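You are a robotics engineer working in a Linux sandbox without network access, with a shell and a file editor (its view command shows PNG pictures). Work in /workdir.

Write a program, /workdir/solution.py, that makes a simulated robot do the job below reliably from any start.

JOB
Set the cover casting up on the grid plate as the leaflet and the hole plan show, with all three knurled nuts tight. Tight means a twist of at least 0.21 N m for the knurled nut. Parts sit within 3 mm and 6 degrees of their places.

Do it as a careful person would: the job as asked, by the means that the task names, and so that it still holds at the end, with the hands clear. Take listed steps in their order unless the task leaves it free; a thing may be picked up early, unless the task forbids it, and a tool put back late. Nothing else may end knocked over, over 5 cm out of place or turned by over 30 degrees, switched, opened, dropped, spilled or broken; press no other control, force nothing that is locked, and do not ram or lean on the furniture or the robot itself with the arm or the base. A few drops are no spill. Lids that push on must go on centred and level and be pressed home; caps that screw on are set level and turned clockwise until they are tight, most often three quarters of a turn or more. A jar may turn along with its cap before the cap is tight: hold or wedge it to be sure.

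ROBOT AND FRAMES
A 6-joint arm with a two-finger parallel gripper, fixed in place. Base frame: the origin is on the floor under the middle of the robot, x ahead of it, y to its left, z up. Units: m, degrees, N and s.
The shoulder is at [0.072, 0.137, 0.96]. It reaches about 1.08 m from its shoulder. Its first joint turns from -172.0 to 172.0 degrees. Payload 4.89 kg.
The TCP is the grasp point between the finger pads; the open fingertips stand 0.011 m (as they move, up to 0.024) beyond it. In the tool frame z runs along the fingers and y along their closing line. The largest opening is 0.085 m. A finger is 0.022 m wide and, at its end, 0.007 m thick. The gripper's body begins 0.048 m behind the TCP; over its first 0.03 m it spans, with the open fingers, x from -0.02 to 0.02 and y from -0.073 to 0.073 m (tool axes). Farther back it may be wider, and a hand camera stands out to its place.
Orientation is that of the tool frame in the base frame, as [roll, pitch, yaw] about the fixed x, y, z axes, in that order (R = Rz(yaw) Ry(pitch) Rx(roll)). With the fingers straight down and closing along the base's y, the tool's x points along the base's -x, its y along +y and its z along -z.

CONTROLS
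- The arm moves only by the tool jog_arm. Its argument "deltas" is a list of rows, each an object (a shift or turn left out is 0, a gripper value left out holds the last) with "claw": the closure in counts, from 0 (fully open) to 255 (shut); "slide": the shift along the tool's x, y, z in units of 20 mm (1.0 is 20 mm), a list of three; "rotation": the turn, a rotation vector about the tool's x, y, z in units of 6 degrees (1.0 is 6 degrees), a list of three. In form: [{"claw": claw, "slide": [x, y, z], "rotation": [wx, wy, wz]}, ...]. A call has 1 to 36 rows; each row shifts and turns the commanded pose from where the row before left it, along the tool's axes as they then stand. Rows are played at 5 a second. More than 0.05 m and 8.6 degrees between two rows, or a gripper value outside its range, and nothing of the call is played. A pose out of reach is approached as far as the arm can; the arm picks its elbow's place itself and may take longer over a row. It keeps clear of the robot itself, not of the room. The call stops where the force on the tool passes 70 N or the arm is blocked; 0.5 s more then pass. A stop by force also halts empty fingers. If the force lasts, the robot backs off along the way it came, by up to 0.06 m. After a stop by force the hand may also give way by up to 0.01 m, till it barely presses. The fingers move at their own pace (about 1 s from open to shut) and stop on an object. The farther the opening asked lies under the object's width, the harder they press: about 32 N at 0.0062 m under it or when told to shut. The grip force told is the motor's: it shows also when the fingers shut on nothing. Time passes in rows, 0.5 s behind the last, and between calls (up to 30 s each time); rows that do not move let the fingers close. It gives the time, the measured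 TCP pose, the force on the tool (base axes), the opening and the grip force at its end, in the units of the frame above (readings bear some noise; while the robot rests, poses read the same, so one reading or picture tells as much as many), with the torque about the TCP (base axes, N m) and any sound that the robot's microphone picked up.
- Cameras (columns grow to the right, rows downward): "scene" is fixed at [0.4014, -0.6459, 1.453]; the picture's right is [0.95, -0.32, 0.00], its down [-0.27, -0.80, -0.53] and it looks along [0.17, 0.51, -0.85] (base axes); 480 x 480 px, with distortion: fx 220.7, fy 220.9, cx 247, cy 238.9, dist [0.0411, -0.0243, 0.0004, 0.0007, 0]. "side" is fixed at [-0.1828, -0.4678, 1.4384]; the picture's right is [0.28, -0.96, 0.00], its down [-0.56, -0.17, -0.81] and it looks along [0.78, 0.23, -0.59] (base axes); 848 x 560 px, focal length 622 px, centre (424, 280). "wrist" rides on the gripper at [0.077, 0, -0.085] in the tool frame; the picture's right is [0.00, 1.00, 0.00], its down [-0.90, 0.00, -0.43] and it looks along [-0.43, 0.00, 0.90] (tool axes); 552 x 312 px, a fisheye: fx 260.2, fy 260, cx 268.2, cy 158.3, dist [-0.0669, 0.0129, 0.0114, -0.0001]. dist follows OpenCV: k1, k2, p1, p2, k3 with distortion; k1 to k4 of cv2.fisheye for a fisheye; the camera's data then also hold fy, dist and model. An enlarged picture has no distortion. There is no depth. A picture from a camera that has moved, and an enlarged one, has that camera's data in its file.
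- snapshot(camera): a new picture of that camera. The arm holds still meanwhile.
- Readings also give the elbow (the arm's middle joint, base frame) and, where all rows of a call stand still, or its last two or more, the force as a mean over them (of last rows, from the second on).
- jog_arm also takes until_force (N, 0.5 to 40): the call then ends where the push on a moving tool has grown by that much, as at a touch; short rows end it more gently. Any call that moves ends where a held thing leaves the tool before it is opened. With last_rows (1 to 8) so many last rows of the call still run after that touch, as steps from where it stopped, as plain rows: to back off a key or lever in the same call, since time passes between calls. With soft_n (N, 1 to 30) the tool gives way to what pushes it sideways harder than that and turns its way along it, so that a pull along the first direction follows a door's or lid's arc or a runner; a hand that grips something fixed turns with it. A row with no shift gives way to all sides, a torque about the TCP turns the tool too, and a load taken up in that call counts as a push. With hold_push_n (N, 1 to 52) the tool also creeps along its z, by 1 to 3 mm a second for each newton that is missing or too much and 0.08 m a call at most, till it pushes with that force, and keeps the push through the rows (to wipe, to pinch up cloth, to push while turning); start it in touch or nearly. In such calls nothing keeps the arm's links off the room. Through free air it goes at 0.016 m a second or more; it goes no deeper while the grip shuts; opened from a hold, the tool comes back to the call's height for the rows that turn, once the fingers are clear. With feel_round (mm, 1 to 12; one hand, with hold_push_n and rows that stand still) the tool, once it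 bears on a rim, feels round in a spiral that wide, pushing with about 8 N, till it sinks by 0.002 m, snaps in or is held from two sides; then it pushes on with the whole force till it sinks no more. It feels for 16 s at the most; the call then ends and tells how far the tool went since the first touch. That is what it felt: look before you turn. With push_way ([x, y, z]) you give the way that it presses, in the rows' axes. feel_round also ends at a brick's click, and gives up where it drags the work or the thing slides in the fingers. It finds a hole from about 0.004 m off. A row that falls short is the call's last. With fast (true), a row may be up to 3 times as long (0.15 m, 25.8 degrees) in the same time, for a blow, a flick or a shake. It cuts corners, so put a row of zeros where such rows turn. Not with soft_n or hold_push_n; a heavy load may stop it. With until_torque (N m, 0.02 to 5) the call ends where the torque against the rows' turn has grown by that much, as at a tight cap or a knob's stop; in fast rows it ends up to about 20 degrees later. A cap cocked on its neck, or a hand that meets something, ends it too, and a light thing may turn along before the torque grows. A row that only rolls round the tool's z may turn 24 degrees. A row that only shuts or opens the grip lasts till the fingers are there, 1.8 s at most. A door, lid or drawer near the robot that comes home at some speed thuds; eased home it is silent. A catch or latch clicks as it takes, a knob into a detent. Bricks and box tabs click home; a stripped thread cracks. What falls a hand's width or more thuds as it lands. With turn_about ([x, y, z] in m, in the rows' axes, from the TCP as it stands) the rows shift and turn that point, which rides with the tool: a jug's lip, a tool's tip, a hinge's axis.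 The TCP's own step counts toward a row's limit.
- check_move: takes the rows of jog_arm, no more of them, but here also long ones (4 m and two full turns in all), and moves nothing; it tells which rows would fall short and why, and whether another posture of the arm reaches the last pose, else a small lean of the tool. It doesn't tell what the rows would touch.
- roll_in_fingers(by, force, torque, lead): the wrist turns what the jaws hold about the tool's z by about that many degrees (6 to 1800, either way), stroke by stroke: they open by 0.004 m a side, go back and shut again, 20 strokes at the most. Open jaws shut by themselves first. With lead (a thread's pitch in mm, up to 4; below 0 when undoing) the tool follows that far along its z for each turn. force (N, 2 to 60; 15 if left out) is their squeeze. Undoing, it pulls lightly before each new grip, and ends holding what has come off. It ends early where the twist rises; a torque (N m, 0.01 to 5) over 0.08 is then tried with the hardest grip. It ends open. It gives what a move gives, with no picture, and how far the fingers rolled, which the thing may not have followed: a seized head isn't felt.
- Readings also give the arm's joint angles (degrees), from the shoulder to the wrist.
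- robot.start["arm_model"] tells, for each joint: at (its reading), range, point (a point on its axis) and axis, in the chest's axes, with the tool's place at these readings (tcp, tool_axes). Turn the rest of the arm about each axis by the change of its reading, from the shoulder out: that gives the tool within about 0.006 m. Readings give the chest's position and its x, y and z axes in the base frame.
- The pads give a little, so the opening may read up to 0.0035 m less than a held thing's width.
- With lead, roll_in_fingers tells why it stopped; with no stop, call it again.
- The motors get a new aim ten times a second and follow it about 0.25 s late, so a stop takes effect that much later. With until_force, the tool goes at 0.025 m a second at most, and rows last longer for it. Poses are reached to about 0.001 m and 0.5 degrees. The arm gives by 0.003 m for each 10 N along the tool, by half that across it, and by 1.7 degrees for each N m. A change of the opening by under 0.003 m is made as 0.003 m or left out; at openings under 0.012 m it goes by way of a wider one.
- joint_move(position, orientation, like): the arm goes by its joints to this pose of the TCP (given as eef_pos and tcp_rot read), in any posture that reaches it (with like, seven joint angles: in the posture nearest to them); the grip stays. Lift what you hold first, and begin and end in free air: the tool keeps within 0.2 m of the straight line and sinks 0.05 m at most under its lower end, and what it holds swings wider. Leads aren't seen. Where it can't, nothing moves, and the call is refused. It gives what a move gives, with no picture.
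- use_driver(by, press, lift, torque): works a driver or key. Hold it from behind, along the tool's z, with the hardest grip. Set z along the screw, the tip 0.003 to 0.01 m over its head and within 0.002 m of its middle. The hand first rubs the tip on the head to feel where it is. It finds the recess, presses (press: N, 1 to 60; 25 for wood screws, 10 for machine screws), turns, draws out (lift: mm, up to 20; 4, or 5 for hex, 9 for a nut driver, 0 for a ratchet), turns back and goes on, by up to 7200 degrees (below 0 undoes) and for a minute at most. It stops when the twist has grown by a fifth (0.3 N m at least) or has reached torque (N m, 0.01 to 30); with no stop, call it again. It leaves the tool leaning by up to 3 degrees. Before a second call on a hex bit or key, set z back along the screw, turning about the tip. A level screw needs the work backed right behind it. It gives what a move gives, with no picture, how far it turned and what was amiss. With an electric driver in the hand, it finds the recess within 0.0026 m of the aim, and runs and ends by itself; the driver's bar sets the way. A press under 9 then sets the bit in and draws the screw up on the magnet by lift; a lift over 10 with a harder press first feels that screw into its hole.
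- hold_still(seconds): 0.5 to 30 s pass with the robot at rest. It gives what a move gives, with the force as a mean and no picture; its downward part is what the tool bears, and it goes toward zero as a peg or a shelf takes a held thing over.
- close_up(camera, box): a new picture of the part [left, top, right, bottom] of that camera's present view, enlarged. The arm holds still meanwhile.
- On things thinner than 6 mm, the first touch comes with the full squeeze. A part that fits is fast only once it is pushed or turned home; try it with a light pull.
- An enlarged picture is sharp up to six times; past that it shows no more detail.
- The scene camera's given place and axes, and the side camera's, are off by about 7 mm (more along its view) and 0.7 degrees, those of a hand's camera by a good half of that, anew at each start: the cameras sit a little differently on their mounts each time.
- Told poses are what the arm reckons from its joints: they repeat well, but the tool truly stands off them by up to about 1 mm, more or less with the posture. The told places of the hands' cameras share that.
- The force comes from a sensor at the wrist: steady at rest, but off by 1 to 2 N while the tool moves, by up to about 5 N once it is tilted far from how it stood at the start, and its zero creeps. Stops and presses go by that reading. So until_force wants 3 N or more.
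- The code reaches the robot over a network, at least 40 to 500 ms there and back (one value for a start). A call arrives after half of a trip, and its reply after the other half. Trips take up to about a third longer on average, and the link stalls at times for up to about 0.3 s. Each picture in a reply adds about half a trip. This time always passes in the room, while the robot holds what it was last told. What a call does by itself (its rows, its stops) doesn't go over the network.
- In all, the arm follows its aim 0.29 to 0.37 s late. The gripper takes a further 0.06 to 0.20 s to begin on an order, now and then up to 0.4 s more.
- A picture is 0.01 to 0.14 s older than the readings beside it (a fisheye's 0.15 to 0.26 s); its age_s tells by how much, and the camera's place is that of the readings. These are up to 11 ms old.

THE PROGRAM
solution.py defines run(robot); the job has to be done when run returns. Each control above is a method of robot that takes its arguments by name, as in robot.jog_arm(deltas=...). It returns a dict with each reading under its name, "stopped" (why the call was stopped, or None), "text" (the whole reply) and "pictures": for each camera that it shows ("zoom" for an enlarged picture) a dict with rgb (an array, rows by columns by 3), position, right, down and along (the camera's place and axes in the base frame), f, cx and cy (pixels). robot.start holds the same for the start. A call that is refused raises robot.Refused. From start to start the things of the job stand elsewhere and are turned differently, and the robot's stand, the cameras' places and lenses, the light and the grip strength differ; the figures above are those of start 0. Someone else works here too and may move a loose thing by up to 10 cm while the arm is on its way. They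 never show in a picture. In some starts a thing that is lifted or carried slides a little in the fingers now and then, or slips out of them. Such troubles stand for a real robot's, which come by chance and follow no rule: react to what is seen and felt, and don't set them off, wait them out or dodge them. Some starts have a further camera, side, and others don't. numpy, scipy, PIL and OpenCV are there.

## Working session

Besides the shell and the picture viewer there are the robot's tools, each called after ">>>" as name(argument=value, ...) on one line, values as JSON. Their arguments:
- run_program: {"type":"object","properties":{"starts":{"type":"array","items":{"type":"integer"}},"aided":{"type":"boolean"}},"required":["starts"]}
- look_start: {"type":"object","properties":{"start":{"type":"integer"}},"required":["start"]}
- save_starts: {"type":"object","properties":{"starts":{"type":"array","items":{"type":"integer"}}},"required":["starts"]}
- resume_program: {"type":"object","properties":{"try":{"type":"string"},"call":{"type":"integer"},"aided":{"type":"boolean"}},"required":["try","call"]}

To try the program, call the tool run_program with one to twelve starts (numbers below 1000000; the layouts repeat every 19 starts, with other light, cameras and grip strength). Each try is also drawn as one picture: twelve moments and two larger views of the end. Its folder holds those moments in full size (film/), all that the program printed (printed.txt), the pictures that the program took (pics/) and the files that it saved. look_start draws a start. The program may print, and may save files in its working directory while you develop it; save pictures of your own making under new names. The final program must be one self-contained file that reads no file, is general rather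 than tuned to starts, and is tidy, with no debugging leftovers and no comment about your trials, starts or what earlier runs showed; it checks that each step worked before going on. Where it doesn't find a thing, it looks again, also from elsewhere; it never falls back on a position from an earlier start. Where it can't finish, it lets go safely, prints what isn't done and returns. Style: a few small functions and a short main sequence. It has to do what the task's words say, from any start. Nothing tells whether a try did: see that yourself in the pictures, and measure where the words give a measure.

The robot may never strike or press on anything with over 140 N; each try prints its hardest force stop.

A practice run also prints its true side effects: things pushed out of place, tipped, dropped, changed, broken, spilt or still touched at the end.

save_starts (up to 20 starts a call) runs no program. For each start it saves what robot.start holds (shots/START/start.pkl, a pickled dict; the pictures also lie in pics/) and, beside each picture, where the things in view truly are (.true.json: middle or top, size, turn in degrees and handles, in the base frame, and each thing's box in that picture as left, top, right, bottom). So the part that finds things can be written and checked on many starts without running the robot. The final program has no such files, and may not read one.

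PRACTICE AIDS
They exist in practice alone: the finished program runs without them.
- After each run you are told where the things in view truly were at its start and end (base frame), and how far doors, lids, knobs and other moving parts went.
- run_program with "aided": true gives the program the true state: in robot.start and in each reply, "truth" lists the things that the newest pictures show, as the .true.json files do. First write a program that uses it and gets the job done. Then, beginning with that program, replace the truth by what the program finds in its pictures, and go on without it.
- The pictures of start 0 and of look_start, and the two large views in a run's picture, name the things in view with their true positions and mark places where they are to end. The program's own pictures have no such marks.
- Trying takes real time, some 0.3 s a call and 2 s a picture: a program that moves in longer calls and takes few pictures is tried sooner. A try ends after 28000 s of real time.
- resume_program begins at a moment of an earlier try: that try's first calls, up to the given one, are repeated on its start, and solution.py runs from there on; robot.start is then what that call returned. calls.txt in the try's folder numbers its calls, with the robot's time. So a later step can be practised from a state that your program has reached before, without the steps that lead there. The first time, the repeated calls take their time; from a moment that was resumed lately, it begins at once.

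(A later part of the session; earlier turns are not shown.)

>>> run_program(starts=[21,24,28,31,35,37])

```text
start 21: the program ran to its end; ended at 1571 s after 422 calls; force stops 0; side effects: none; picture: runs/022_start21/film.png
truly, at the start (base frame, m): rest button middle [0.857, -0.17, 0.756], turned 101.0 degrees; rest button middle [0.621, -0.029, 0.756], turned -45.0 degrees; rest button middle [0.469, -0.24, 0.756], turned 52.0 degrees; bullet dowel middle [0.826, -0.257, 0.763], turned 117.0 degrees; bullet dowel middle [0.763, 0.006, 0.763], turned 132.0 degrees; heel post middle [0.652, -0.146, 0.764], turned 79.0 degrees; heel post middle [0.572, -0.139, 0.764], turned 112.0 degrees; heel post middle [0.745, -0.171, 0.764], turned 132.0 degrees; probe ball post middle [0.776, -0.199, 0.766], turned -9.0 degrees; cover casting middle [0.477, -0.547, 0.756], turned -110.0 degrees; strap clamp middle [0.108, -0.553, 0.746], turned -141.0 degrees; thick washer middle [0.255, -0.46, 0.755], turned -135.0 degrees; strap clamp middle [0.386, -0.417, 0.746], turned -46.0 degrees; thick washer middle [0.291, -0.495, 0.755], turned -138.0 degrees; strap clamp middle [0.428, -0.683, 0.746], turned -9.0 degrees; thick washer middle [0.325, -0.53, 0.755], turned -135.0 degrees
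truly, at the end (base frame, m): rest button middle [0.605, -0.322, 0.766], turned 71.0 degrees; rest button middle [0.576, -0.237, 0.766], turned 3.0 degrees; rest button middle [0.52, -0.294, 0.766], turned -7.0 degrees; bullet dowel middle [0.633, -0.292, 0.774], turned 84.0 degrees; bullet dowel middle [0.548, -0.321, 0.773], turned 146.0 degrees; heel post middle [0.661, -0.378, 0.774], turned 31.0 degrees; heel post middle [0.633, -0.18, 0.774], turned 179.0 degrees; heel post middle [0.463, -0.351, 0.774], turned 58.0 degrees; probe ball post middle [0.776, -0.199, 0.766], turned -9.0 degrees; cover casting middle [0.576, -0.293, 0.798], turned -134.0 degrees; strap clamp middle [0.49, -0.323, 0.798], turned -135.0 degrees; thick washer middle [0.492, -0.322, 0.807], turned 135.0 degrees; strap clamp middle [0.606, -0.207, 0.798], turned 45.0 degrees; thick washer middle [0.633, -0.351, 0.808], turned -138.0 degrees; strap clamp middle [0.634, -0.351, 0.798], turned -45.0 degrees; thick washer middle [0.605, -0.208, 0.807], turned -46.0 degrees
button for C1: TEST DROP from 20 mm
fell home
heel for D5: TEST DROP from 17 mm
fell home
casting for D2: TEST DROP from 10 mm
fell home
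clamp for B1: TEST DROP from 15 mm
fell home
TEST BIND after 1300.0
nut for D4: TEST DROP from 18 mm
nut for D4: no nut was found
nut for D4: it slipped from the fingers
nut for D4: no nut was found
nut for D4: no nut was found
nut for D4: no nut was found
nut for D4: it slipped from the fingers
Stopped: the nut could not be set at D4. Not done: nut at D4, ball at G5

start 24: the program ran to its end; ended at 2914 s after 501 calls; force stops 1, the hardest at 70 N; side effects: none; picture: runs/022_start24/film.png
truly, at the start (base frame, m): rest button middle [0.851, 0.04, 0.756], turned -105.0 degrees; rest button middle [0.686, 0.002, 0.756], turned 120.0 degrees; rest button middle [0.872, -0.083, 0.756], turned -166.0 degrees; bullet dowel middle [0.767, -0.217, 0.763], turned -33.0 degrees; bullet dowel middle [0.626, 0.032, 0.763], turned -167.0 degrees; heel post middle [0.619, -0.082, 0.764], turned -120.0 degrees; heel post middle [0.545, -0.056, 0.764], turned -74.0 degrees; heel post middle [0.838, -0.247, 0.764], turned -10.0 degrees; probe ball post middle [0.429, -0.228, 0.766], turned -115.0 degrees; cover casting middle [0.391, -0.578, 0.756], turned -40.0 degrees; strap clamp middle [0.3, -0.348, 0.746], turned 9.0 degrees; thick washer middle [0.219, -0.424, 0.755], turned -135.0 degrees; strap clamp middle [0.155, -0.498, 0.746], turned -45.0 degrees; thick washer middle [0.255, -0.46, 0.755], turned -135.0 degrees; strap clamp middle [0.373, -0.405, 0.746], turned -145.0 degrees; thick washer middle [0.29, -0.495, 0.755], turned -135.0 degrees
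truly, at the end (base frame, m): rest button middle [0.541, -0.201, 0.766], turned -90.0 degrees; rest button middle [0.569, -0.286, 0.766], turned 91.0 degrees; rest button middle [0.485, -0.258, 0.766], turned 105.0 degrees; bullet dowel middle [0.598, -0.258, 0.773], turned -62.0 degrees; bullet dowel middle [0.513, -0.286, 0.773], turned 151.0 degrees; heel post middle [0.428, -0.315, 0.774], turned 132.0 degrees; heel post middle [0.626, -0.342, 0.774], turned -90.0 degrees; heel post middle [0.598, -0.145, 0.774], turned 49.0 degrees; probe ball post middle [0.429, -0.228, 0.766], turned -115.0 degrees; cover casting middle [0.541, -0.258, 0.798], turned -135.0 degrees; strap clamp middle [0.454, -0.287, 0.798], turned -135.0 degrees; thick washer middle [0.597, -0.314, 0.808], turned -134.0 degrees; strap clamp middle [0.572, -0.172, 0.798], turned 45.0 degrees; thick washer middle [0.456, -0.286, 0.808], turned 133.0 degrees; strap clamp middle [0.6, -0.316, 0.798], turned -45.0 degrees; thick washer middle [0.569, -0.174, 0.807], turned -45.0 degrees
dowel for C3: TEST DROP from 6 mm
fell home
dowel for E2: TEST DROP from 9 mm
fell home
heel for G1: TEST DROP from 8 mm
fell home
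heel for D5: TEST DROP from 12 mm
fell home
clamp for F1: TEST DROP from 19 mm
fell home
washer for F1: TEST DROP from 13 mm
fell home
TEST BIND after 1300.0
nut for F1: the nut left the fingers
nut for F1: it slipped from the fingers
nut for F1: the nut does not go home
nut for F1: it slipped from the fingers
nut for F1: it slipped from the fingers
nut for F1: it slipped from the fingers
nut for F1: the nut left the fingers
Stopped: the nut could not be set at F1. Not done: nut at F1, nut at D4, ball at G5

start 28: the program ran to its end; ended at 2671 s after 593 calls; force stops 1, the hardest at 70 N; side effects: none; picture: runs/022_start28/film.png
truly, at the start (base frame, m): rest button middle [0.828, -0.015, 0.756], turned 123.0 degrees; rest button middle [0.781, -0.208, 0.756], turned 40.0 degrees; rest button middle [0.663, 0.07, 0.756], turned 165.0 degrees; bullet dowel middle [0.663, -0.39, 0.763], turned 157.0 degrees; bullet dowel middle [0.482, -0.091, 0.763], turned 11.0 degrees; heel post middle [0.683, -0.335, 0.764], turned -58.0 degrees; heel post middle [0.709, -0.228, 0.764], turned -113.0 degrees; heel post middle [0.89, -0.141, 0.764], turned 61.0 degrees; probe ball post middle [0.535, -0.064, 0.766], turned -132.0 degrees; cover casting middle [0.379, -0.545, 0.756], turned -49.0 degrees; strap clamp middle [0.234, -0.374, 0.746], turned 21.0 degrees; thick washer middle [0.184, -0.46, 0.755], turned -135.0 degrees; strap clamp middle [0.305, -0.42, 0.746], turned -147.0 degrees; thick washer middle [0.219, -0.495, 0.755], turned -135.0 degrees; strap clamp middle [0.335, -0.274, 0.746], turned 9.0 degrees; thick washer middle [0.255, -0.53, 0.755], turned -135.0 degrees
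truly, at the end (base frame, m): rest button middle [0.449, -0.294, 0.766], turned 32.0 degrees; rest button middle [0.505, -0.237, 0.766], turned 86.0 degrees; rest button middle [0.534, -0.321, 0.766], turned 120.0 degrees; bullet dowel middle [0.477, -0.322, 0.773], turned 157.0 degrees; bullet dowel middle [0.562, -0.293, 0.773], turned -3.0 degrees; heel post middle [0.393, -0.35, 0.774], turned -118.0 degrees; heel post middle [0.562, -0.18, 0.774], turned -39.0 degrees; heel post middle [0.591, -0.378, 0.774], turned 77.0 degrees; probe ball post middle [0.535, -0.064, 0.766], turned -132.0 degrees; cover casting middle [0.506, -0.294, 0.798], turned -135.0 degrees; strap clamp middle [0.564, -0.351, 0.798], turned -45.0 degrees; thick washer middle [0.563, -0.35, 0.808], turned -135.0 degrees; strap clamp middle [0.42, -0.323, 0.798], turned -135.0 degrees; thick washer middle [0.421, -0.322, 0.808], turned 135.0 degrees; strap clamp middle [0.536, -0.207, 0.798], turned 45.0 degrees; thick washer middle [0.534, -0.209, 0.807], turned -45.0 degrees
heel for A1: TEST DROP from 8 mm
fell home
heel for G1: stopped in row 11: the held thing left the tool; the commanded pose is now the measured one
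casting for D2: TEST DROP from 7 mm
fell home
clamp for B1: TEST DROP from 10 mm
clamp for B1: the clamp does not go home
clamp for D4: TEST DROP from 8 mm
fell home
washer for B1: TEST DROP from 9 mm
fell home
nut for B1: TEST DROP from 16 mm
nut for F1: stopped in row 8: the held thing left the tool; the commanded pose is now the measured one
TEST BIND after 1300.0
nut for F1: the nut left the fingers
nut for F1: the nut left the fingers
nut for F1: it slipped from the fingers
nut for F1: it slipped from the fingers
nut for F1: the fingers did not get round it
nut for F1: the fingers did not get round it
Stopped: the nut could not be set at F1. Not done: nut at F1, nut at D4, ball at G5

start 31: the program ran to its end; ended at 1460 s after 391 calls; force stops 0; side effects: none; picture: runs/022_start31/film.png
truly, at the start (base frame, m): rest button middle [0.91, -0.166, 0.756], turned 71.0 degrees; rest button middle [0.495, -0.231, 0.756], turned -92.0 degrees; rest button middle [0.858, -0.02, 0.756], turned 70.0 degrees; bullet dowel middle [0.967, 0.005, 0.763], turned -118.0 degrees; bullet dowel middle [0.493, -0.156, 0.763], turned -18.0 degrees; heel post middle [0.667, -0.122, 0.764], turned -24.0 degrees; heel post middle [0.589, -0.127, 0.764], turned 67.0 degrees; heel post middle [0.563, -0.092, 0.764], turned 148.0 degrees; probe ball post middle [0.549, -0.16, 0.766], turned -97.0 degrees; cover casting middle [0.491, -0.525, 0.756], turned -90.0 degrees; strap clamp middle [0.209, -0.42, 0.746], turned 60.0 degrees; thick washer middle [0.255, -0.46, 0.755], turned -135.0 degrees; strap clamp middle [0.374, -0.434, 0.746], turned -60.0 degrees; thick washer middle [0.29, -0.495, 0.755], turned -135.0 degrees; strap clamp middle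 [0.376, -0.305, 0.746], turned -28.0 degrees; thick washer middle [0.325, -0.53, 0.755], turned -135.0 degrees
truly, at the end (base frame, m): rest button middle [0.576, -0.237, 0.766], turned 100.0 degrees; rest button middle [0.605, -0.321, 0.766], turned -30.0 degrees; rest button middle [0.52, -0.293, 0.766], turned -21.0 degrees; bullet dowel middle [0.549, -0.321, 0.773], turned -119.0 degrees; bullet dowel middle [0.634, -0.293, 0.773], turned -32.0 degrees; heel post middle [0.463, -0.35, 0.774], turned -113.0 degrees; heel post middle [0.661, -0.378, 0.774], turned 36.0 degrees; heel post middle [0.633, -0.18, 0.774], turned -153.0 degrees; probe ball post middle [0.577, -0.463, 0.776], turned -120.0 degrees; cover casting middle [0.577, -0.293, 0.798], turned -135.0 degrees; strap clamp middle [0.49, -0.323, 0.798], turned -135.0 degrees; thick washer middle [0.634, -0.35, 0.807], turned -135.0 degrees; strap clamp middle [0.606, -0.207, 0.798], turned 45.0 degrees; thick washer middle [0.492, -0.322, 0.807], turned 134.0 degrees; strap clamp middle [0.635, -0.352, 0.798], turned -45.0 degrees; thick washer middle [0.605, -0.208, 0.807], turned -44.0 degrees
button for C1: the fingers did not get round it
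washer for B1: TEST DROP from 19 mm
fell home
washer for F1: TEST DROP from 9 mm
fell home
TEST BIND after 200.0
nut for F1: the nut left the fingers
ball for G5: TEST DROP from 12 mm
fell home
The casting is set up and its three nuts are tight.

start 35: the program ran to its end; ended at 1886 s after 433 calls; force stops 0; side effects: none; picture: runs/022_start35/film.png
truly, at the start (base frame, m): rest button middle [1.022, 0.005, 0.756], turned 159.0 degrees; rest button middle [0.758, -0.012, 0.756], turned 17.0 degrees; rest button middle [0.978, -0.273, 0.756], turned 34.0 degrees; bullet dowel middle [0.794, 0.08, 0.763], turned 124.0 degrees; bullet dowel middle [0.892, -0.268, 0.763], turned 34.0 degrees; heel post middle [0.778, -0.166, 0.764], turned -60.0 degrees; heel post middle [0.868, -0.364, 0.764], turned -158.0 degrees; heel post middle [0.847, 0.094, 0.764], turned -65.0 degrees; probe ball post middle [0.559, -0.215, 0.766], turned 63.0 degrees; cover casting middle [0.567, -0.555, 0.756], turned 109.0 degrees; strap clamp middle [0.455, -0.262, 0.746], turned -161.0 degrees; thick washer middle [0.325, -0.459, 0.755], turned -135.0 degrees; strap clamp middle [0.399, -0.375, 0.746], turned 89.0 degrees; thick washer middle [0.361, -0.494, 0.755], turned -138.0 degrees; strap clamp middle [0.608, -0.139, 0.746], turned 151.0 degrees; thick washer middle [0.396, -0.53, 0.755], turned -135.0 degrees
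truly, at the end (base frame, m): rest button middle [0.675, -0.321, 0.766], turned 128.0 degrees; rest button middle [0.647, -0.237, 0.766], turned 48.0 degrees; rest button middle [0.591, -0.293, 0.766], turned 4.0 degrees; bullet dowel middle [0.704, -0.293, 0.773], turned 90.0 degrees; bullet dowel middle [0.619, -0.321, 0.773], turned -2.0 degrees; heel post middle [0.732, -0.378, 0.774], turned -74.0 degrees; heel post middle [0.704, -0.18, 0.774], turned -98.0 degrees; heel post middle [0.534, -0.35, 0.774], turned 167.0 degrees; probe ball post middle [0.559, -0.215, 0.766], turned 63.0 degrees; cover casting middle [0.647, -0.292, 0.798], turned -135.0 degrees; strap clamp middle [0.705, -0.352, 0.798], turned -44.0 degrees; thick washer middle [0.563, -0.322, 0.808], turned 141.0 degrees; strap clamp middle [0.677, -0.208, 0.798], turned 45.0 degrees; thick washer middle [0.704, -0.349, 0.808], turned -139.0 degrees; strap clamp middle [0.561, -0.322, 0.798], turned -135.0 degrees; thick washer middle [0.675, -0.208, 0.807], turned -45.0 degrees
dowel for C3: it slipped from the fingers
dowel for C3: stopped in row 3: the held thing left the tool; the commanded pose is now the measured one
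dowel for C3: TEST DROP from 19 mm
fell home
clamp for D4: TEST DROP from 12 mm
fell home
nut for B1: TEST DROP from 10 mm
nut for F1: stopped in row 11: the held thing left the tool; the commanded pose is now the measured one
TEST BIND after 700.0
nut for F1: the nut left the fingers
nut for F1: the nut left the fingers
nut for F1: no nut was found
nut for F1: the nut is not where it was
nut for F1: no nut was found
nut for F1: no nut was found
Stopped: the nut could not be set at F1. Not done: nut at F1, nut at D4, ball at G5

start 37: the program ran to its end; ended at 1719 s after 492 calls; force stops 0; side effects: none; picture: runs/022_start37/film.png
truly, at the start (base frame, m): rest button middle [0.527, -0.266, 0.756], turned 50.0 degrees; rest button middle [0.691, -0.031, 0.756], turned 178.0 degrees; rest button middle [0.819, -0.302, 0.756], turned 121.0 degrees; bullet dowel middle [0.948, -0.18, 0.763], turned -116.0 degrees; bullet dowel middle [0.918, -0.023, 0.763], turned -100.0 degrees; heel post middle [0.622, -0.158, 0.764], turned -6.0 degrees; heel post middle [0.75, -0.28, 0.764], turned -95.0 degrees; heel post middle [0.709, -0.253, 0.764], turned 124.0 degrees; probe ball post middle [0.688, -0.219, 0.766], turned 129.0 degrees; cover casting middle [0.463, -0.592, 0.756], turned 42.0 degrees; strap clamp middle [0.167, -0.653, 0.746], turned -107.0 degrees; thick washer middle [0.255, -0.53, 0.755], turned -135.0 degrees; strap clamp middle [0.383, -0.489, 0.746], turned -168.0 degrees; thick washer middle [0.29, -0.566, 0.755], turned -135.0 degrees; strap clamp middle [0.452, -0.285, 0.746], turned 95.0 degrees; thick washer middle [0.325, -0.601, 0.755], turned -135.0 degrees
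truly, at the end (base frame, m): rest button middle [0.577, -0.308, 0.766], turned 118.0 degrees; rest button middle [0.605, -0.393, 0.766], turned 95.0 degrees; rest button middle [0.52, -0.364, 0.766], turned 45.0 degrees; bullet dowel middle [0.548, -0.392, 0.773], turned -121.0 degrees; bullet dowel middle [0.633, -0.366, 0.774], turned -120.0 degrees; heel post middle [0.661, -0.449, 0.774], turned -76.0 degrees; heel post middle [0.632, -0.251, 0.774], turned -30.0 degrees; heel post middle [0.463, -0.421, 0.774], turned 34.0 degrees; probe ball post middle [0.576, -0.534, 0.776], turned 70.0 degrees; cover casting middle [0.577, -0.365, 0.798], turned -137.0 degrees; strap clamp middle [0.49, -0.395, 0.798], turned -135.0 degrees; thick washer middle [0.633, -0.42, 0.807], turned -135.0 degrees; strap clamp middle [0.634, -0.422, 0.798], turned -45.0 degrees; thick washer middle [0.492, -0.393, 0.807], turned 135.0 degrees; strap clamp middle [0.605, -0.278, 0.798], turned 45.0 degrees; thick washer middle [0.604, -0.28, 0.807], turned -46.0 degrees
button for C1: the fingers did not get round it
button for C1: TEST DROP from 13 mm
fell home
heel for A1: stopped in row 8: the held thing left the tool; the commanded pose is now the measured one
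heel for A1: TEST DROP from 16 mm
fell home
casting for D2: TEST DROP from 10 mm
fell home
clamp for B1: TEST DROP from 8 mm
fell home
washer for B1: TEST DROP from 13 mm
fell home
washer for F1: TEST DROP from 17 mm
fell home
washer for D4: TEST DROP from 9 mm
fell home
TEST BIND after 200.0
nut for F1: the nut left the fingers
nut for D4: it slipped from the fingers
nut for D4: stopped in row 15: the held thing left the tool; the commanded pose is now the measured one
The casting is set up and its three nuts are tight.
```

```bash
cd /workdir/runs; f(){ awk -v a="$2" '$0~a{p=1} p{print; n++} n>'$3'{exit}' $1/log.txt | cut -c1-${4:-330}; }; echo ---24; grep -B6 -A22 "TEST BIND" 022_start24/log.txt | cut -c1-420;  echo ---21; grep -B3 -A16 "TEST BIND" 022_start21/log.txt | cut -c1-420
```

```text
---24
  #336 t=1028 jog_arm rows=3  pos=[0.4575, -0.2876, 0.8538] F=[0.9, 0.7, -2.0] T=[-0.08, 0.14, 0.0] w=0.0297 g=28.7 stop=None
  #337 t=1031 jog_arm rows=16 {'until_force': 4} pos=[0.4574, -0.2879, 0.8483] F=[1.2, 0.7, -0.9] T=[-0.09, 0.21, -0.01] w=0.0277 g=28.6 stop=stopped in row 7: the force on the tool changed by as much as was asked; the commanded pose now lies on the row's line, as far along as the tool got
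  #338 t=1095 roll_in_fingers rows=0 {'by': 1300.0, 'force': 20, 'torque': 0.35, 'lead': 1.25} pos=[0.4562, -0.2863, 0.8443] F=[1.2, 0.0, -1.7] T=[0.01, 0.17, 0.0] w=0.0419 g=0.1 stop=None
      ['fingers rolled: 1060.0', 'strokes: 7']
  #339 t=1122 roll_in_fingers rows=0 {'by': 240.0, 'force': 20, 'torque': 0.35, 'lead': 1.25} pos=[0.4557, -0.2859, 0.8439] F=[1.0, 0.7, -1.4] T=[-0.08, 0.14, 0.0] w=0.0419 g=0.1 stop=None
      ['fingers rolled: 240.0', 'strokes: 3']
PRINT TEST BIND after 1300.0
  #340 t=1190 roll_in_fingers rows=0 {'by': -1800.0, 'force': 30, 'lead': -1.25} pos=[0.456, -0.2859, 0.8474] F=[1.0, 0.2, -1.8] T=[-0.02, 0.14, 0.0] w=0.0419 g=0.0 stop=None
      ['fingers rolled: -900.0', 'strokes: 6']
  #341 t=1253 roll_in_fingers rows=0 {'by': -1120.0, 'force': 30, 'lead': -1.25} pos=[0.4563, -0.2864, 0.8501] F=[0.7, 0.7, -0.8] T=[-0.1, 0.11, 0.0] w=0.0419 g=0.1 stop=None
      ['fingers rolled: -720.0', 'strokes: 5']
  #342 t=1320 roll_in_fingers rows=0 {'by': -400.0, 'force': 30, 'lead': -1.25} pos=[0.4555, -0.286, 0.8515] F=[1.0, 0.5, -1.4] T=[-0.05, 0.15, 0.0] w=0.0419 g=0.0 stop=None
      ['fingers rolled: -400.0', 'strokes: 7']
PRINT nut for F1: the nut left the fingers
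free_hand 
  #343 t=1324 jog_arm rows=15  pos=[0.2647, -0.5747, 1.0525] F=[0.9, 0.9, -1.0] T=[-0.13, 0.12, -0.01] w=0.0851 g=0.1 stop=None
  #345 t=1326 jog_arm rows=7  pos=[0.3835, -0.4565, 1.0526] F=[1.3, 0.6, -1.2] T=[-0.08, 0.2, -0.01] w=0.0851 g=0.1 stop=None
  #347 t=1329 jog_arm rows=7  pos=[0.5021, -0.3375, 1.0512] F=[1.0, 0.3, -1.1] T=[-0.05, 0.15, -0.02] w=0.0851 g=0.0 stop=None
  #349 t=1331 jog_arm rows=7  pos=[0.6204, -0.2177, 1.0517] F=[1.0, 0.8, -1.0] T=[-0.1, 0.15, -0.01] w=0.0851 g=0.0 stop=None
  #351 t=1334 jog_arm rows=7  pos=[0.7387, -0.0993, 1.0515] F=[1.4, 0.4, -1.7] T=[-0.06, 0.2, 0.0] w=0.0851 g=0.0 stop=None
  #353 t=1336 jog_arm rows=7  pos=[0.8578, 0.0195, 1.0512] F=[1.5, 0.2, -1.4] T=[-0.03, 0.21, -0.01] w=0.0851 g=0.0 stop=None
stock: sheet[203. 299.] plan[-237.  308.] rack[-300.  -25.] holder[ 345. -100.] nut[ 80. -80.] nut[456.  13.] ball[  57. -140.]
pick nut at [ 80. -80.  66.] cost 0.1 lean 0/0
  #355 t=1345 jog_arm rows=15  pos=[0.4568, -0.2882, 0.9201] F=[1.5, 0.6, -1.4] T=[-0.07, 0.22, -0.01] w=0.0363 g=0.2 stop=None
  fit #356 nut q=0.68 d=[-0.3  0.1 -0.4] r=[-0.  0.  0.]
  rivals [(0, 0.66), (1, 0.55), (1, 0.45), (2, 0.22)]
  #357 t=1347 jog_arm rows=3  pos=[0.457, -0.2875, 0.8939] F=[1.2, 0.9, -0.9] T=[-0.11, 0.18, -0.01] w=0.0363 g=0.0 stop=None
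  #358 t=1351 jog_arm rows=14 {'until_force': 5} pos=[0.4568, -0.2869, 0.848] F=[0.9, 0.6, -0.8] T=[-0.08, 0.13, 0.0] w=0.0363 g=0.1 stop=None
  #359 t=1352 jog_arm rows=1  pos=[0.4566, -0.2868, 0.8482] F=[1.9, 0.4, -1.2] T=[-0.08, 0.15, 0.0] w=0.0277 g=29.5 stop=None
---21
      ['fingers rolled: 1060.0', 'strokes: 7']
  #314 t=1044 roll_in_fingers rows=0 {'by': 240.0, 'force': 20, 'torque': 0.35, 'lead': 1.25} pos=[0.4914, -0.3218, 0.8427] F=[2.1, -0.8, -0.2] T=[0.11, 0.33, 0.04] w=0.0422 g=0.2 stop=None
      ['fingers rolled: 240.0', 'strokes: 3']
PRINT TEST BIND after 1300.0
  #315 t=1114 roll_in_fingers rows=0 {'by': -1800.0, 'force': 30, 'lead': -1.25} pos=[0.4917, -0.3219, 0.8463] F=[2.1, -0.4, 0.4] T=[0.04, 0.31, 0.03] w=0.0422 g=0.0 stop=None
      ['fingers rolled: -900.0', 'strokes: 6']
  #316 t=1181 roll_in_fingers rows=0 {'by': -1120.0, 'force': 30, 'lead': -1.25} pos=[0.4917, -0.3219, 0.8488] F=[2.0, -0.4, -0.6] T=[0.02, 0.28, 0.04] w=0.0425 g=0.0 stop=None
      ['fingers rolled: -720.0', 'strokes: 5']
  #317 t=1199 roll_in_fingers rows=0 {'by': -400.0, 'force': 30, 'lead': -1.25} pos=[0.4914, -0.3212, 0.8541] F=[2.2, -1.1, -1.2] T=[0.14, 0.31, 0.01] w=0.0278 g=28.4 stop=it has come off its thread and is still held
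      ['fingers rolled: -180.0', 'strokes: 2', 'stopped: it has come off its thread and is still held']
line_up to [ 80. -80.  49.]
  #318 t=1204 jog_arm rows=21  pos=[0.4898, -0.3224, 0.866] F=[1.8, 0.2, -1.1] T=[-0.05, 0.27, 0.02] w=0.0278 g=27.2 stop=None
  fit #319 nut q=0.86 d=[0.7 0.  0.5] r=[ 0.3 -0.5  0. ]
  fit #319 plate q=1.00 d=[ 0.2  0.2 -0.1] r=[0. 0. 0.]
screw_down home [ 0.4919 -0.3222  0.8409]
  #320 t=1207 jog_arm rows=3  pos=[0.4923, -0.3225, 0.8545] F=[1.6, -0.4, -0.7] T=[0.03, 0.24, 0.05] w=0.0278 g=27.8 stop=None
  #321 t=1209 jog_arm rows=16 {'until_force': 4} pos=[0.4917, -0.3223, 0.8491] F=[0.9, -1.0, -0.2] T=[0.11, 0.2, 0.04] w=0.0278 g=27.7 stop=stopped in row 8: the force on the tool changed by as much as was asked; the commanded pose now lies on the row's line, as far along as the tool got
  #322 t=1275 roll_in_fingers rows=0 {'by': 1800.0, 'force': 20, 'torque': 0.35, 'lead': 1.25} pos=[0.4914, -0.3219, 0.846] F=[1.2, -1.4, -0.2] T=[0.17, 0.18, 0.04] w=0.0425 g=0.0 stop=None
      ['fingers rolled: 1060.0', 'strokes: 7']
  #323 t=1340 roll_in_fingers rows=0 {'by': 1800.0, 'force': 20, 'torque': 0.35, 'lead': 1.25} pos=[0.4916, -0.3216, 0.8446] F=[2.2, -0.6, 0.7] T=[0.07, 0.32, 0.04] w=0.0425 g=0.1 stop=None
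```

```bash
cd /workdir/runs; grep -B4 -A70 "nut for D4: TEST DROP" 022_start21/log.txt | grep -v "w=0.08" | cut -c1-260; ls 022_start21 | tail -22
```

```text
  fit #336 plate q=0.99 d=[-0.1 -0.2  0. ] r=[ 0. -0. -0.]
  #337 t=1402 jog_arm rows=3  pos=[0.6332, -0.3502, 0.8677] F=[1.4, -1.1, -0.2] T=[0.13, 0.19, 0.03] w=0.0278 g=27.6 stop=None
  #338 t=1404 jog_arm rows=1  pos=[0.6332, -0.3502, 0.8677] F=[1.3, -1.3, 0.4] T=[0.17, 0.19, 0.04] w=0.04 g=0.0 stop=None
  #339 t=1405 jog_arm rows=4  pos=[0.6332, -0.3502, 0.8677] F=[1.4, -1.5, 0.2] T=[0.19, 0.19, 0.04] w=0.04 g=0.1 stop=None
PRINT nut for D4: TEST DROP from 18 mm
free_hand 
stock: sheet[141. 322.] plan[-299.  295.] rack[-300.  -25.] holder[ 345. -100.] ball[-208.   35.]
PRINT nut for D4: no nut was found
free_hand 
stock: sheet[141. 322.] plan[-299.  295.] rack[-300.  -25.] holder[ 345. -100.] nut[-1. 41.]L ball[-208.   35.]
pick nut at [-1. 41. 62.] cost 5.5 lean 42/55
  #362 t=1449 jog_arm rows=26  pos=[0.6515, -0.3533, 0.9088] F=[1.0, -3.8, -0.3] T=[0.37, 0.19, -0.34] w=0.0363 g=0.0 stop=None
  fit #363 nut q=0.17 d=[ 3.8 -0.3 -0. ] r=[ 1.3 10.9 -1.5]
  rivals [(0, 0.91), (1, 0.55), (1, 0.4), (2, 0.45)]
pick nut at [-1. 41. 67.] cost 0.0 lean 0/0
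  #364 t=1456 jog_arm rows=26  pos=[0.6336, -0.3499, 0.9189] F=[0.9, -1.5, -0.2] T=[0.21, 0.14, 0.04] w=0.0363 g=0.0 stop=None
  fit #365 nut q=0.81 d=[-2.4  0.4 -0.1] r=[ 0. -0.  0.]
  rivals [(0, 0.8), (1, 0.53), (1, 0.48), (2, 0.36)]
  #366 t=1458 jog_arm rows=3  pos=[0.6308, -0.3492, 0.8938] F=[0.7, -1.4, -0.4] T=[0.18, 0.11, 0.06] w=0.0363 g=0.0 stop=None
  #367 t=1462 jog_arm rows=14 {'until_force': 5} pos=[0.6322, -0.3489, 0.8497] F=[0.8, -1.9, 0.6] T=[0.25, 0.14, 0.04] w=0.0363 g=0.1 stop=None
  #368 t=1463 jog_arm rows=1  pos=[0.6318, -0.349, 0.8498] F=[-2.5, -3.0, 1.2] T=[0.26, 0.1, 0.05] w=0.0278 g=27.9 stop=None
  #369 t=1465 jog_arm rows=6  pos=[0.6327, -0.3487, 0.8797] F=[1.5, -1.6, -0.8] T=[0.22, 0.22, 0.02] w=0.0 g=20.8 stop=stopped in row 5: the held thing left the tool; the commanded pose is now the measured one
  TROUBLE in pick : it slipped from the fingers
PRINT nut for D4: it slipped from the fingers
free_hand 
stock: sheet[141. 322.] plan[-299.  295.] rack[-300.  -25.] holder[ 345. -100.] ball[-208.   35.]
PRINT nut for D4: no nut was found
free_hand 
stock: sheet[141. 322.] plan[-299.  295.] rack[-300.  -25.] holder[ 345. -100.] ball[-208.   35.]
PRINT nut for D4: no nut was found
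free_hand 
stock: sheet[141. 322.] plan[-299.  295.] rack[-300.  -25.] holder[ 345. -100.] ball[-208.   35.]
PRINT nut for D4: no nut was found
free_hand 
stock: sheet[141. 322.] plan[-299.  295.] rack[-300.  -25.] holder[ 345. -100.] nut[-3. 42.]L ball[-208.   35.]
pick nut at [-3. 42. 67.] cost 3.9 lean 60/25
  #414 t=1552 jog_arm rows=27  pos=[0.6151, -0.3528, 0.909] F=[-1.8, -0.7, 0.7] T=[0.04, -0.07, 0.14] w=0.0366 g=0.0 stop=None
  fit #415 nut q=0.44 d=[0.5 0.7 0.1] r=[-6.6 13.3 -0.2]
  rivals [(0, 0.73), (1, 0.52), (1, 0.44), (2, 0.43)]
pick nut at [-0. 40. 67.] cost 0.4 lean 0/0
  #416 t=1560 jog_arm rows=30  pos=[0.6324, -0.3497, 0.9191] F=[1.2, -0.8, -0.3] T=[0.1, 0.18, 0.03] w=0.0366 g=0.2 stop=None
  fit #417 nut q=0.75 d=[-0.7  0.  -0.3] r=[ 0. -0.  0.]
fit330.jpg
fit336.jpg
fit363.jpg
fit365.jpg
fit415.jpg
fit417.jpg
log.pkl
log.txt
pics
printed.txt
solution.py
stock012.jpg
stock037.jpg
stock151.jpg
stock178.jpg
stock204.jpg
stock341.jpg
stock353.jpg
stock371.jpg
stock383.jpg
stock393.jpg
stock405.jpg
```

```bash
cd /workdir/runs; for s in 24 28 35 31 37; do echo "--- $s"; awk '/TEST BIND/{p=1} p' 022_start$s/log.txt | grep "roll_in\|PRINT\|^pick\|^screw\|70 N\|passes\|until_force': 4\|fingers rolled" | sed 's/F=.*w=/w=/; s/rows=0//; s/stop=stopped in row/stop=row/; s/the force on the tool changed.*//' | grep -v "^      \[" | cut -c1-200 | head -40; done
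```

```text
--- 24
PRINT TEST BIND after 1300.0
  #340 t=1190 roll_in_fingers  {'by': -1800.0, 'force': 30, 'lead': -1.25} pos=[0.456, -0.2859, 0.8474] w=0.0419 g=0.0 stop=None
  #341 t=1253 roll_in_fingers  {'by': -1120.0, 'force': 30, 'lead': -1.25} pos=[0.4563, -0.2864, 0.8501] w=0.0419 g=0.1 stop=None
  #342 t=1320 roll_in_fingers  {'by': -400.0, 'force': 30, 'lead': -1.25} pos=[0.4555, -0.286, 0.8515] w=0.0419 g=0.0 stop=None
PRINT nut for F1: the nut left the fingers
pick nut at [ 80. -80.  66.] cost 0.1 lean 0/0
PRINT nut for F1: it slipped from the fingers
pick nut at [456.  13. -14.] cost 0.4 lean 0/0
screw_down home [ 0.4564 -0.2875  0.8402]
  #381 t=1397 jog_arm rows=22 {'until_force': 4} pos=[0.4569, -0.2883, 0.8597] w=0.0277 g=28.5 stop=row 3: 
  #382 t=1461 roll_in_fingers  {'by': 1800.0, 'force': 20, 'torque': 0.35, 'lead': 1.25} pos=[0.4596, -0.285, 0.8596] w=0.0419 g=0.0 stop=None
  #383 t=1522 roll_in_fingers  {'by': 1800.0, 'force': 20, 'torque': 0.35, 'lead': 1.25} pos=[0.4592, -0.2858, 0.8605] w=0.0419 g=0.1 stop=None
  #384 t=1584 roll_in_fingers  {'by': 1800.0, 'force': 20, 'torque': 0.35, 'lead': 1.25} pos=[0.459, -0.2859, 0.8608] w=0.0419 g=0.1 stop=None
  #385 t=1646 roll_in_fingers  {'by': 1490.0, 'force': 20, 'torque': 0.35, 'lead': 1.25} pos=[0.4585, -0.2852, 0.8628] w=0.0419 g=0.1 stop=None
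  #386 t=1695 roll_in_fingers  {'by': 590.0, 'force': 20, 'torque': 0.35, 'lead': 1.25} pos=[0.4584, -0.2851, 0.8637] w=0.0419 g=0.1 stop=None
  #387 t=1765 roll_in_fingers  {'by': -1800.0, 'force': 30, 'lead': -1.25} pos=[0.4587, -0.2854, 0.8678] w=0.0419 g=0.1 stop=None
  #388 t=1783 roll_in_fingers  {'by': -1800.0, 'force': 30, 'lead': -1.25} pos=[0.4581, -0.285, 0.873] w=0.0281 g=28.7 stop=it has come off its thread and is still held
screw_down home [ 0.4567 -0.2863  0.8405]
  #392 t=1793 jog_arm rows=21 {'until_force': 4} pos=[0.4569, -0.2864, 0.8588] w=0.0277 g=28.4 stop=row 3: 
  #393 t=1856 roll_in_fingers  {'by': 1800.0, 'force': 20, 'torque': 0.35, 'lead': 1.25} pos=[0.4576, -0.2859, 0.8604] w=0.0419 g=0.0 stop=None
  #394 t=1918 roll_in_fingers  {'by': 1800.0, 'force': 20, 'torque': 0.35, 'lead': 1.25} pos=[0.4587, -0.2853, 0.8624] w=0.0419 g=0.2 stop=None
  #395 t=1979 roll_in_fingers  {'by': 1800.0, 'force': 20, 'torque': 0.35, 'lead': 1.25} pos=[0.46, -0.2854, 0.865] w=0.0419 g=0.0 stop=None
  #396 t=2040 roll_in_fingers  {'by': 1490.0, 'force': 20, 'torque': 0.35, 'lead': 1.25} pos=[0.4602, -0.2847, 0.8665] w=0.0422 g=0.1 stop=None
  #397 t=2089 roll_in_fingers  {'by': 590.0, 'force': 20, 'torque': 0.35, 'lead': 1.25} pos=[0.4601, -0.2855, 0.8685] w=0.0419 g=0.2 stop=None
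  #398 t=2098 roll_in_fingers  {'by': -1800.0, 'force': 30, 'lead': -1.25} pos=[0.4595, -0.2856, 0.873] w=0.0277 g=28.9 stop=it has come off its thread and is still held
screw_down home [ 0.4564 -0.2865  0.8414]
  #402 t=2108 jog_arm rows=22 {'until_force': 4} pos=[0.4569, -0.2875, 0.8602] w=0.0277 g=28.5 stop=row 3: 
  #403 t=2171 roll_in_fingers  {'by': 1800.0, 'force': 20, 'torque': 0.35, 'lead': 1.25} pos=[0.4595, -0.2889, 0.8613] w=0.0419 g=0.0 stop=None
  #404 t=2232 roll_in_fingers  {'by': 1800.0, 'force': 20, 'torque': 0.35, 'lead': 1.25} pos=[0.4612, -0.2892, 0.8632] w=0.0419 g=0.2 stop=None
  #405 t=2294 roll_in_fingers  {'by': 1800.0, 'force': 20, 'torque': 0.35, 'lead': 1.25} pos=[0.462, -0.29, 0.8646] w=0.0422 g=0.1 stop=None
  #406 t=2356 roll_in_fingers  {'by': 1490.0, 'force': 20, 'torque': 0.35, 'lead': 1.25} pos=[0.4628, -0.2908, 0.866] w=0.0419 g=0.1 stop=None
  #407 t=2406 roll_in_fingers  {'by': 590.0, 'force': 20, 'torque': 0.35, 'lead': 1.25} pos=[0.4634, -0.2916, 0.8668] w=0.0419 g=0.0 stop=None
  #408 t=2444 roll_in_fingers  {'by': -1800.0, 'force': 30, 'lead': -1.25} pos=[0.4619, -0.2921, 0.8735] w=0.0277 g=29.0 stop=it has come off its thread and is still held
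PRINT nut for F1: the nut does not go home
  #412 t=2457 jog_arm rows=18 {'until_force': 4} pos=[0.3857, -0.4003, 0.7735] w=0.0277 g=29.3 stop=row 13: 
pick nut at [ 77. -77.  67.] cost 4.1 lean 50/38
pick nut at [ 83. -82.  66.] cost 0.5 lean 0/0
PRINT nut for F1: it slipped from the fingers
pick nut at [ 84. -80.  63.] cost 3.0 lean 59/15
pick nut at [ 79. -80.  67.] cost 0.7 lean 0/0
--- 28
PRINT TEST BIND after 1300.0
  #467 t=1450 roll_in_fingers  {'by': -1800.0, 'force': 30, 'lead': -1.25} pos=[0.4213, -0.3215, 0.8479] w=0.042 g=0.0 stop=None
  #468 t=1522 roll_in_fingers  {'by': -1110.0, 'force': 30, 'lead': -1.25} pos=[0.4219, -0.3218, 0.8502] w=0.042 g=0.1 stop=None
  #469 t=1602 roll_in_fingers  {'by': -512.0, 'force': 30, 'lead': -1.25} pos=[0.4213, -0.3219, 0.8527] w=0.0447 g=0.1 stop=it turns too hard, or the strokes slip, at about 0.72 N m
PRINT nut for F1: the nut left the fingers
pick nut at [168. 108. -13.] cost 0.4 lean 0/0
screw_down home [ 0.4221 -0.3213  0.8407]
  #490 t=1644 jog_arm rows=25 {'until_force': 4} pos=[0.4217, -0.3225, 0.8629] w=0.0276 g=37.7 stop=row 3: 
  #491 t=1708 roll_in_fingers  {'by': 1800.0, 'force': 20, 'torque': 0.35, 'lead': 1.25} pos=[0.4189, -0.3234, 0.8641] w=0.042 g=0.1 stop=None
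  #492 t=1771 roll_in_fingers  {'by': 1800.0, 'force': 20, 'torque': 0.35, 'lead': 1.25} pos=[0.4195, -0.3225, 0.8645] w=0.042 g=0.0 stop=None
  #493 t=1834 roll_in_fingers  {'by': 1800.0, 'force': 20, 'torque': 0.35, 'lead': 1.25} pos=[0.418, -0.3227, 0.8658] w=0.042 g=0.1 stop=None
  #494 t=1897 roll_in_fingers  {'by': 1470.0, 'force': 20, 'torque': 0.35, 'lead': 1.25} pos=[0.4185, -0.3208, 0.8675] w=0.042 g=0.1 stop=None
  #495 t=1947 roll_in_fingers  {'by': 570.0, 'force': 20, 'torque': 0.35, 'lead': 1.25} pos=[0.4186, -0.3203, 0.8675] w=0.042 g=0.0 stop=None
  #496 t=1986 roll_in_fingers  {'by': -1800.0, 'force': 30, 'lead': -1.25} pos=[0.4192, -0.3206, 0.8744] w=0.0276 g=37.8 stop=it has come off its thread and is still held
screw_down home [ 0.4224 -0.3229  0.8443]
  #501 t=1996 jog_arm rows=18 {'until_force': 4} pos=[0.4229, -0.3224, 0.8601] w=0.0276 g=37.7 stop=row 2: 
  #502 t=2061 roll_in_fingers  {'by': 1800.0, 'force': 20, 'torque': 0.35, 'lead': 1.25} pos=[0.4238, -0.3225, 0.8609] w=0.0417 g=0.0 stop=None
  #503 t=2124 roll_in_fingers  {'by': 1800.0, 'force': 20, 'torque': 0.35, 'lead': 1.25} pos=[0.4234, -0.3221, 0.8624] w=0.042 g=0.0 stop=None
  #504 t=2187 roll_in_fingers  {'by': 1800.0, 'force': 20, 'torque': 0.35, 'lead': 1.25} pos=[0.4241, -0.3204, 0.864] w=0.042 g=0.0 stop=None
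  #505 t=2250 roll_in_fingers  {'by': 1470.0, 'force': 20, 'torque': 0.35, 'lead': 1.25} pos=[0.4228, -0.3193, 0.8663] w=0.042 g=0.1 stop=None
  #506 t=2301 roll_in_fingers  {'by': 570.0, 'force': 20, 'torque': 0.35, 'lead': 1.25} pos=[0.4237, -0.3184, 0.8673] w=0.042 g=0.0 stop=None
  #507 t=2310 roll_in_fingers  {'by': -1800.0, 'force': 30, 'lead': -1.25} pos=[0.4233, -0.3195, 0.8726] w=0.0276 g=37.5 stop=it has come off its thread and is still held
screw_down home [ 0.4227 -0.3235  0.845 ]
  #512 t=2320 jog_arm rows=21 {'until_force': 4} pos=[0.4222, -0.3245, 0.8635] w=0.0276 g=37.8 stop=row 3: 
  #513 t=2384 roll_in_fingers  {'by': 1800.0, 'force': 20, 'torque': 0.35, 'lead': 1.25} pos=[0.4238, -0.3214, 0.8693] w=0.042 g=0.0 stop=None
  #514 t=2447 roll_in_fingers  {'by': 1800.0, 'force': 20, 'torque': 0.35, 'lead': 1.25} pos=[0.4256, -0.3198, 0.8719] w=0.042 g=0.0 stop=None
  #515 t=2488 roll_in_fingers  {'by': 1800.0, 'force': 20, 'torque': 0.35, 'lead': 1.25} pos=[0.4255, -0.3196, 0.874] w=0.0 g=28.2 stop=the grip shut on nothing
  #516 t=2490 roll_in_fingers  {'by': -1800.0, 'force': 30, 'lead': -1.25} pos=[0.4255, -0.3197, 0.874] w=0.0 g=27.7 stop=the jaws are shut, and hold nothing
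PRINT nut for F1: the nut left the fingers
pick nut at [ 83. -78.  67.] cost 4.1 lean 51/38
pick nut at [ 76. -82.  66.] cost 0.0 lean 0/0
PRINT nut for F1: it slipped from the fingers
pick nut at [ 84. -79.  62.] cost 4.0 lean 50/25
pick nut at [ 79. -80.  66.] cost 0.4 lean 0/0
  #554 t=2578 jog_arm rows=6  pos=[0.421, -0.3211, 0.854] w=0.0276 g=37.6 stop=row 4: the force on the tool passed its limit at 70 N (the readings are from after the stop); the commanded pose is now t
  #555 t=2579 jog_arm rows=4 {'until_force': 4} pos=[0.421, -0.3211, 0.8539] w=0.0276 g=37.1 stop=row 2: 
PRINT nut for F1: it slipped from the fingers
pick nut at [ 18. -72.  45.] cost 4.1 lean 45/45
pick nut at [ 21. -76.  44.] cost 4.4 lean 45/45
PRINT nut for F1: the fingers did not get round it
--- 35
PRINT TEST BIND after 700.0
  #355 t=1168 roll_in_fingers  {'by': -1420.0, 'force': 30, 'lead': -1.25} pos=[0.5623, -0.3217, 0.85] w=0.0449 g=0.1 stop=None
  #356 t=1220 roll_in_fingers  {'by': -570.0, 'force': 30, 'lead': -1.25} pos=[0.5626, -0.3217, 0.8509] w=0.0445 g=0.1 stop=it turns too hard, or the strokes slip, at about 0.53 N m
PRINT nut for F1: the nut left the fingers
pick nut at [298.  23. -13.] cost 0.3 lean 0/0
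screw_down home [ 0.5622 -0.3215  0.8402]
  #377 t=1264 jog_arm rows=24 {'until_force': 4} pos=[0.5625, -0.3215, 0.8605] w=0.0277 g=24.5 stop=row 3: 
  #378 t=1331 roll_in_fingers  {'by': 1800.0, 'force': 20, 'torque': 0.35, 'lead': 1.25} pos=[0.5633, -0.3206, 0.8601] w=0.0421 g=0.1 stop=None
  #379 t=1395 roll_in_fingers  {'by': 1800.0, 'force': 20, 'torque': 0.35, 'lead': 1.25} pos=[0.5638, -0.3208, 0.8608] w=0.0421 g=0.0 stop=None
  #380 t=1460 roll_in_fingers  {'by': 1800.0, 'force': 20, 'torque': 0.35, 'lead': 1.25} pos=[0.564, -0.3204, 0.8619] w=0.0421 g=0.0 stop=None
  #381 t=1525 roll_in_fingers  {'by': 1470.0, 'force': 20, 'torque': 0.35, 'lead': 1.25} pos=[0.5639, -0.3193, 0.864] w=0.0425 g=0.1 stop=None
  #382 t=1576 roll_in_fingers  {'by': 570.0, 'force': 20, 'torque': 0.35, 'lead': 1.25} pos=[0.5648, -0.3194, 0.8659] w=0.0425 g=0.1 stop=None
  #383 t=1651 roll_in_fingers  {'by': -1800.0, 'force': 30, 'lead': -1.25} pos=[0.5656, -0.3182, 0.8701] w=0.0425 g=0.1 stop=None
  #384 t=1719 roll_in_fingers  {'by': -1800.0, 'force': 30, 'lead': -1.25} pos=[0.5658, -0.3188, 0.8723] w=0.0425 g=0.1 stop=None
  #385 t=1787 roll_in_fingers  {'by': -1800.0, 'force': 30, 'lead': -1.25} pos=[0.5658, -0.3192, 0.8747] w=0.0425 g=0.2 stop=None
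  #386 t=1790 roll_in_fingers  {'by': -1800.0, 'force': 30, 'lead': -1.25} pos=[0.5654, -0.3192, 0.878] w=0.0 g=19.9 stop=the grip shut on nothing
PRINT nut for F1: the nut left the fingers
PRINT nut for F1: no nut was found
pick nut at [ 84. -81.  65.] cost 2.8 lean 58/15
PRINT nut for F1: the nut is not where it was
PRINT nut for F1: no nut was found
PRINT nut for F1: no nut was found
PRINT Stopped: the nut could not be set at F1. Not done: nut at F1, nut at D4, ball at G5
--- 31
PRINT TEST BIND after 200.0
  #317 t=985 roll_in_fingers  {'by': -920.0, 'force': 30, 'lead': -1.25} pos=[0.4919, -0.3216, 0.8516] w=0.0445 g=0.1 stop=None
  #318 t=999 roll_in_fingers  {'by': -40.0, 'force': 30, 'lead': -1.25} pos=[0.4917, -0.3216, 0.8518] w=0.0439 g=0.0 stop=None
PRINT nut for F1: the nut left the fingers
pick nut at [ 80. -80.  66.] cost 0.1 lean 0/0
screw_down home [ 0.4923 -0.3226  0.8413]
  #340 t=1042 jog_arm rows=15 {'until_force': 4} pos=[0.4923, -0.3225, 0.8496] w=0.0275 g=27.9 stop=row 7: 
  #341 t=1109 roll_in_fingers  {'by': 1800.0, 'force': 20, 'torque': 0.35, 'lead': 1.25} pos=[0.4918, -0.3215, 0.8463] w=0.0419 g=0.0 stop=None
  #342 t=1174 roll_in_fingers  {'by': 1800.0, 'force': 20, 'torque': 0.35, 'lead': 1.25} pos=[0.4917, -0.3218, 0.8424] w=0.0419 g=0.1 stop=None
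  #343 t=1211 roll_in_fingers  {'by': 1800.0, 'force': 20, 'torque': 0.35, 'lead': 1.25} pos=[0.4916, -0.3216, 0.8419] w=0.0425 g=0.1 stop=the twist at the wrist rose to the torque asked for
pick nut at [ 441. -128.  -13.] cost 0.3 lean 0/0
screw_down home [ 0.6342 -0.3509  0.8413]
  #357 t=1239 jog_arm rows=16 {'until_force': 4} pos=[0.6344, -0.3511, 0.8486] w=0.0292 g=27.3 stop=row 8: 
  #358 t=1307 roll_in_fingers  {'by': 1800.0, 'force': 20, 'torque': 0.35, 'lead': 1.25} pos=[0.633, -0.3497, 0.8454] w=0.0445 g=0.1 stop=None
  #359 t=1370 roll_in_fingers  {'by': 1800.0, 'force': 20, 'torque': 0.35, 'lead': 1.25} pos=[0.6334, -0.3496, 0.8426] w=0.0439 g=0.0 stop=None
  #360 t=1407 roll_in_fingers  {'by': 1800.0, 'force': 20, 'torque': 0.35, 'lead': 1.25} pos=[0.6335, -0.3497, 0.8425] w=0.0432 g=0.0 stop=the twist at the wrist rose to the torque asked for
pick ball at [ -75. -154.    4.] cost 1.3 lean 0/0
PRINT ball for G5: TEST DROP from 12 mm
PRINT fell home
PRINT The casting is set up and its three nuts are tight.
--- 37
PRINT TEST BIND after 200.0
  #393 t=1186 roll_in_fingers  {'by': -920.0, 'force': 30, 'lead': -1.25} pos=[0.4916, -0.3921, 0.8498] w=0.0425 g=0.2 stop=None
  #394 t=1222 roll_in_fingers  {'by': -199.0, 'force': 30, 'lead': -1.25} pos=[0.4914, -0.3918, 0.8506] w=0.0452 g=0.1 stop=None
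PRINT nut for F1: the nut left the fingers
pick nut at [ 80. -80.  66.] cost 0.1 lean 0/0
screw_down home [ 0.4915 -0.3927  0.8409]
  #416 t=1259 jog_arm rows=16 {'until_force': 4} pos=[0.4918, -0.3929, 0.8497] w=0.0293 g=27.5 stop=row 7: 
  #417 t=1323 roll_in_fingers  {'by': 1800.0, 'force': 20, 'torque': 0.35, 'lead': 1.25} pos=[0.4916, -0.3929, 0.8471] w=0.0445 g=0.0 stop=None
  #418 t=1387 roll_in_fingers  {'by': 1800.0, 'force': 20, 'torque': 0.35, 'lead': 1.25} pos=[0.4914, -0.3928, 0.8448] w=0.0425 g=0.0 stop=None
  #419 t=1423 roll_in_fingers  {'by': 1800.0, 'force': 20, 'torque': 0.35, 'lead': 1.25} pos=[0.4909, -0.392, 0.8447] w=0.0425 g=0.0 stop=the twist at the wrist rose to the torque asked for
pick nut at [400.  79. -13.] cost 0.3 lean 0/0
PRINT nut for D4: it slipped from the fingers
pick nut at [397.  75. -13.] cost 0.4 lean 0/0
PRINT nut for D4: stopped in row 15: the held thing left the tool; the commanded pose is now the measured one
pick nut at [191.  50. -13.] cost 0.2 lean 0/0
screw_down home [ 0.6323 -0.4207  0.8404]
  #470 t=1515 jog_arm rows=16 {'until_force': 4} pos=[0.6328, -0.4208, 0.8481] w=0.03 g=27.7 stop=row 8: 
  #471 t=1582 roll_in_fingers  {'by': 1800.0, 'force': 20, 'torque': 0.35, 'lead': 1.25} pos=[0.6327, -0.4207, 0.8449] w=0.0452 g=0.0 stop=None
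  #472 t=1647 roll_in_fingers  {'by': 1800.0, 'force': 20, 'torque': 0.35, 'lead': 1.25} pos=[0.6329, -0.4211, 0.8421] w=0.0452 g=0.0 stop=None
  #473 t=1685 roll_in_fingers  {'by': 1800.0, 'force': 20, 'torque': 0.35, 'lead': 1.25} pos=[0.6328, -0.4211, 0.8423] w=0.0452 g=0.1 stop=the twist at the wrist rose to the torque asked for
pick ball at [-181.  -63.    4.] cost 1.5 lean 0/0
PRINT The casting is set up and its three nuts are tight.
```

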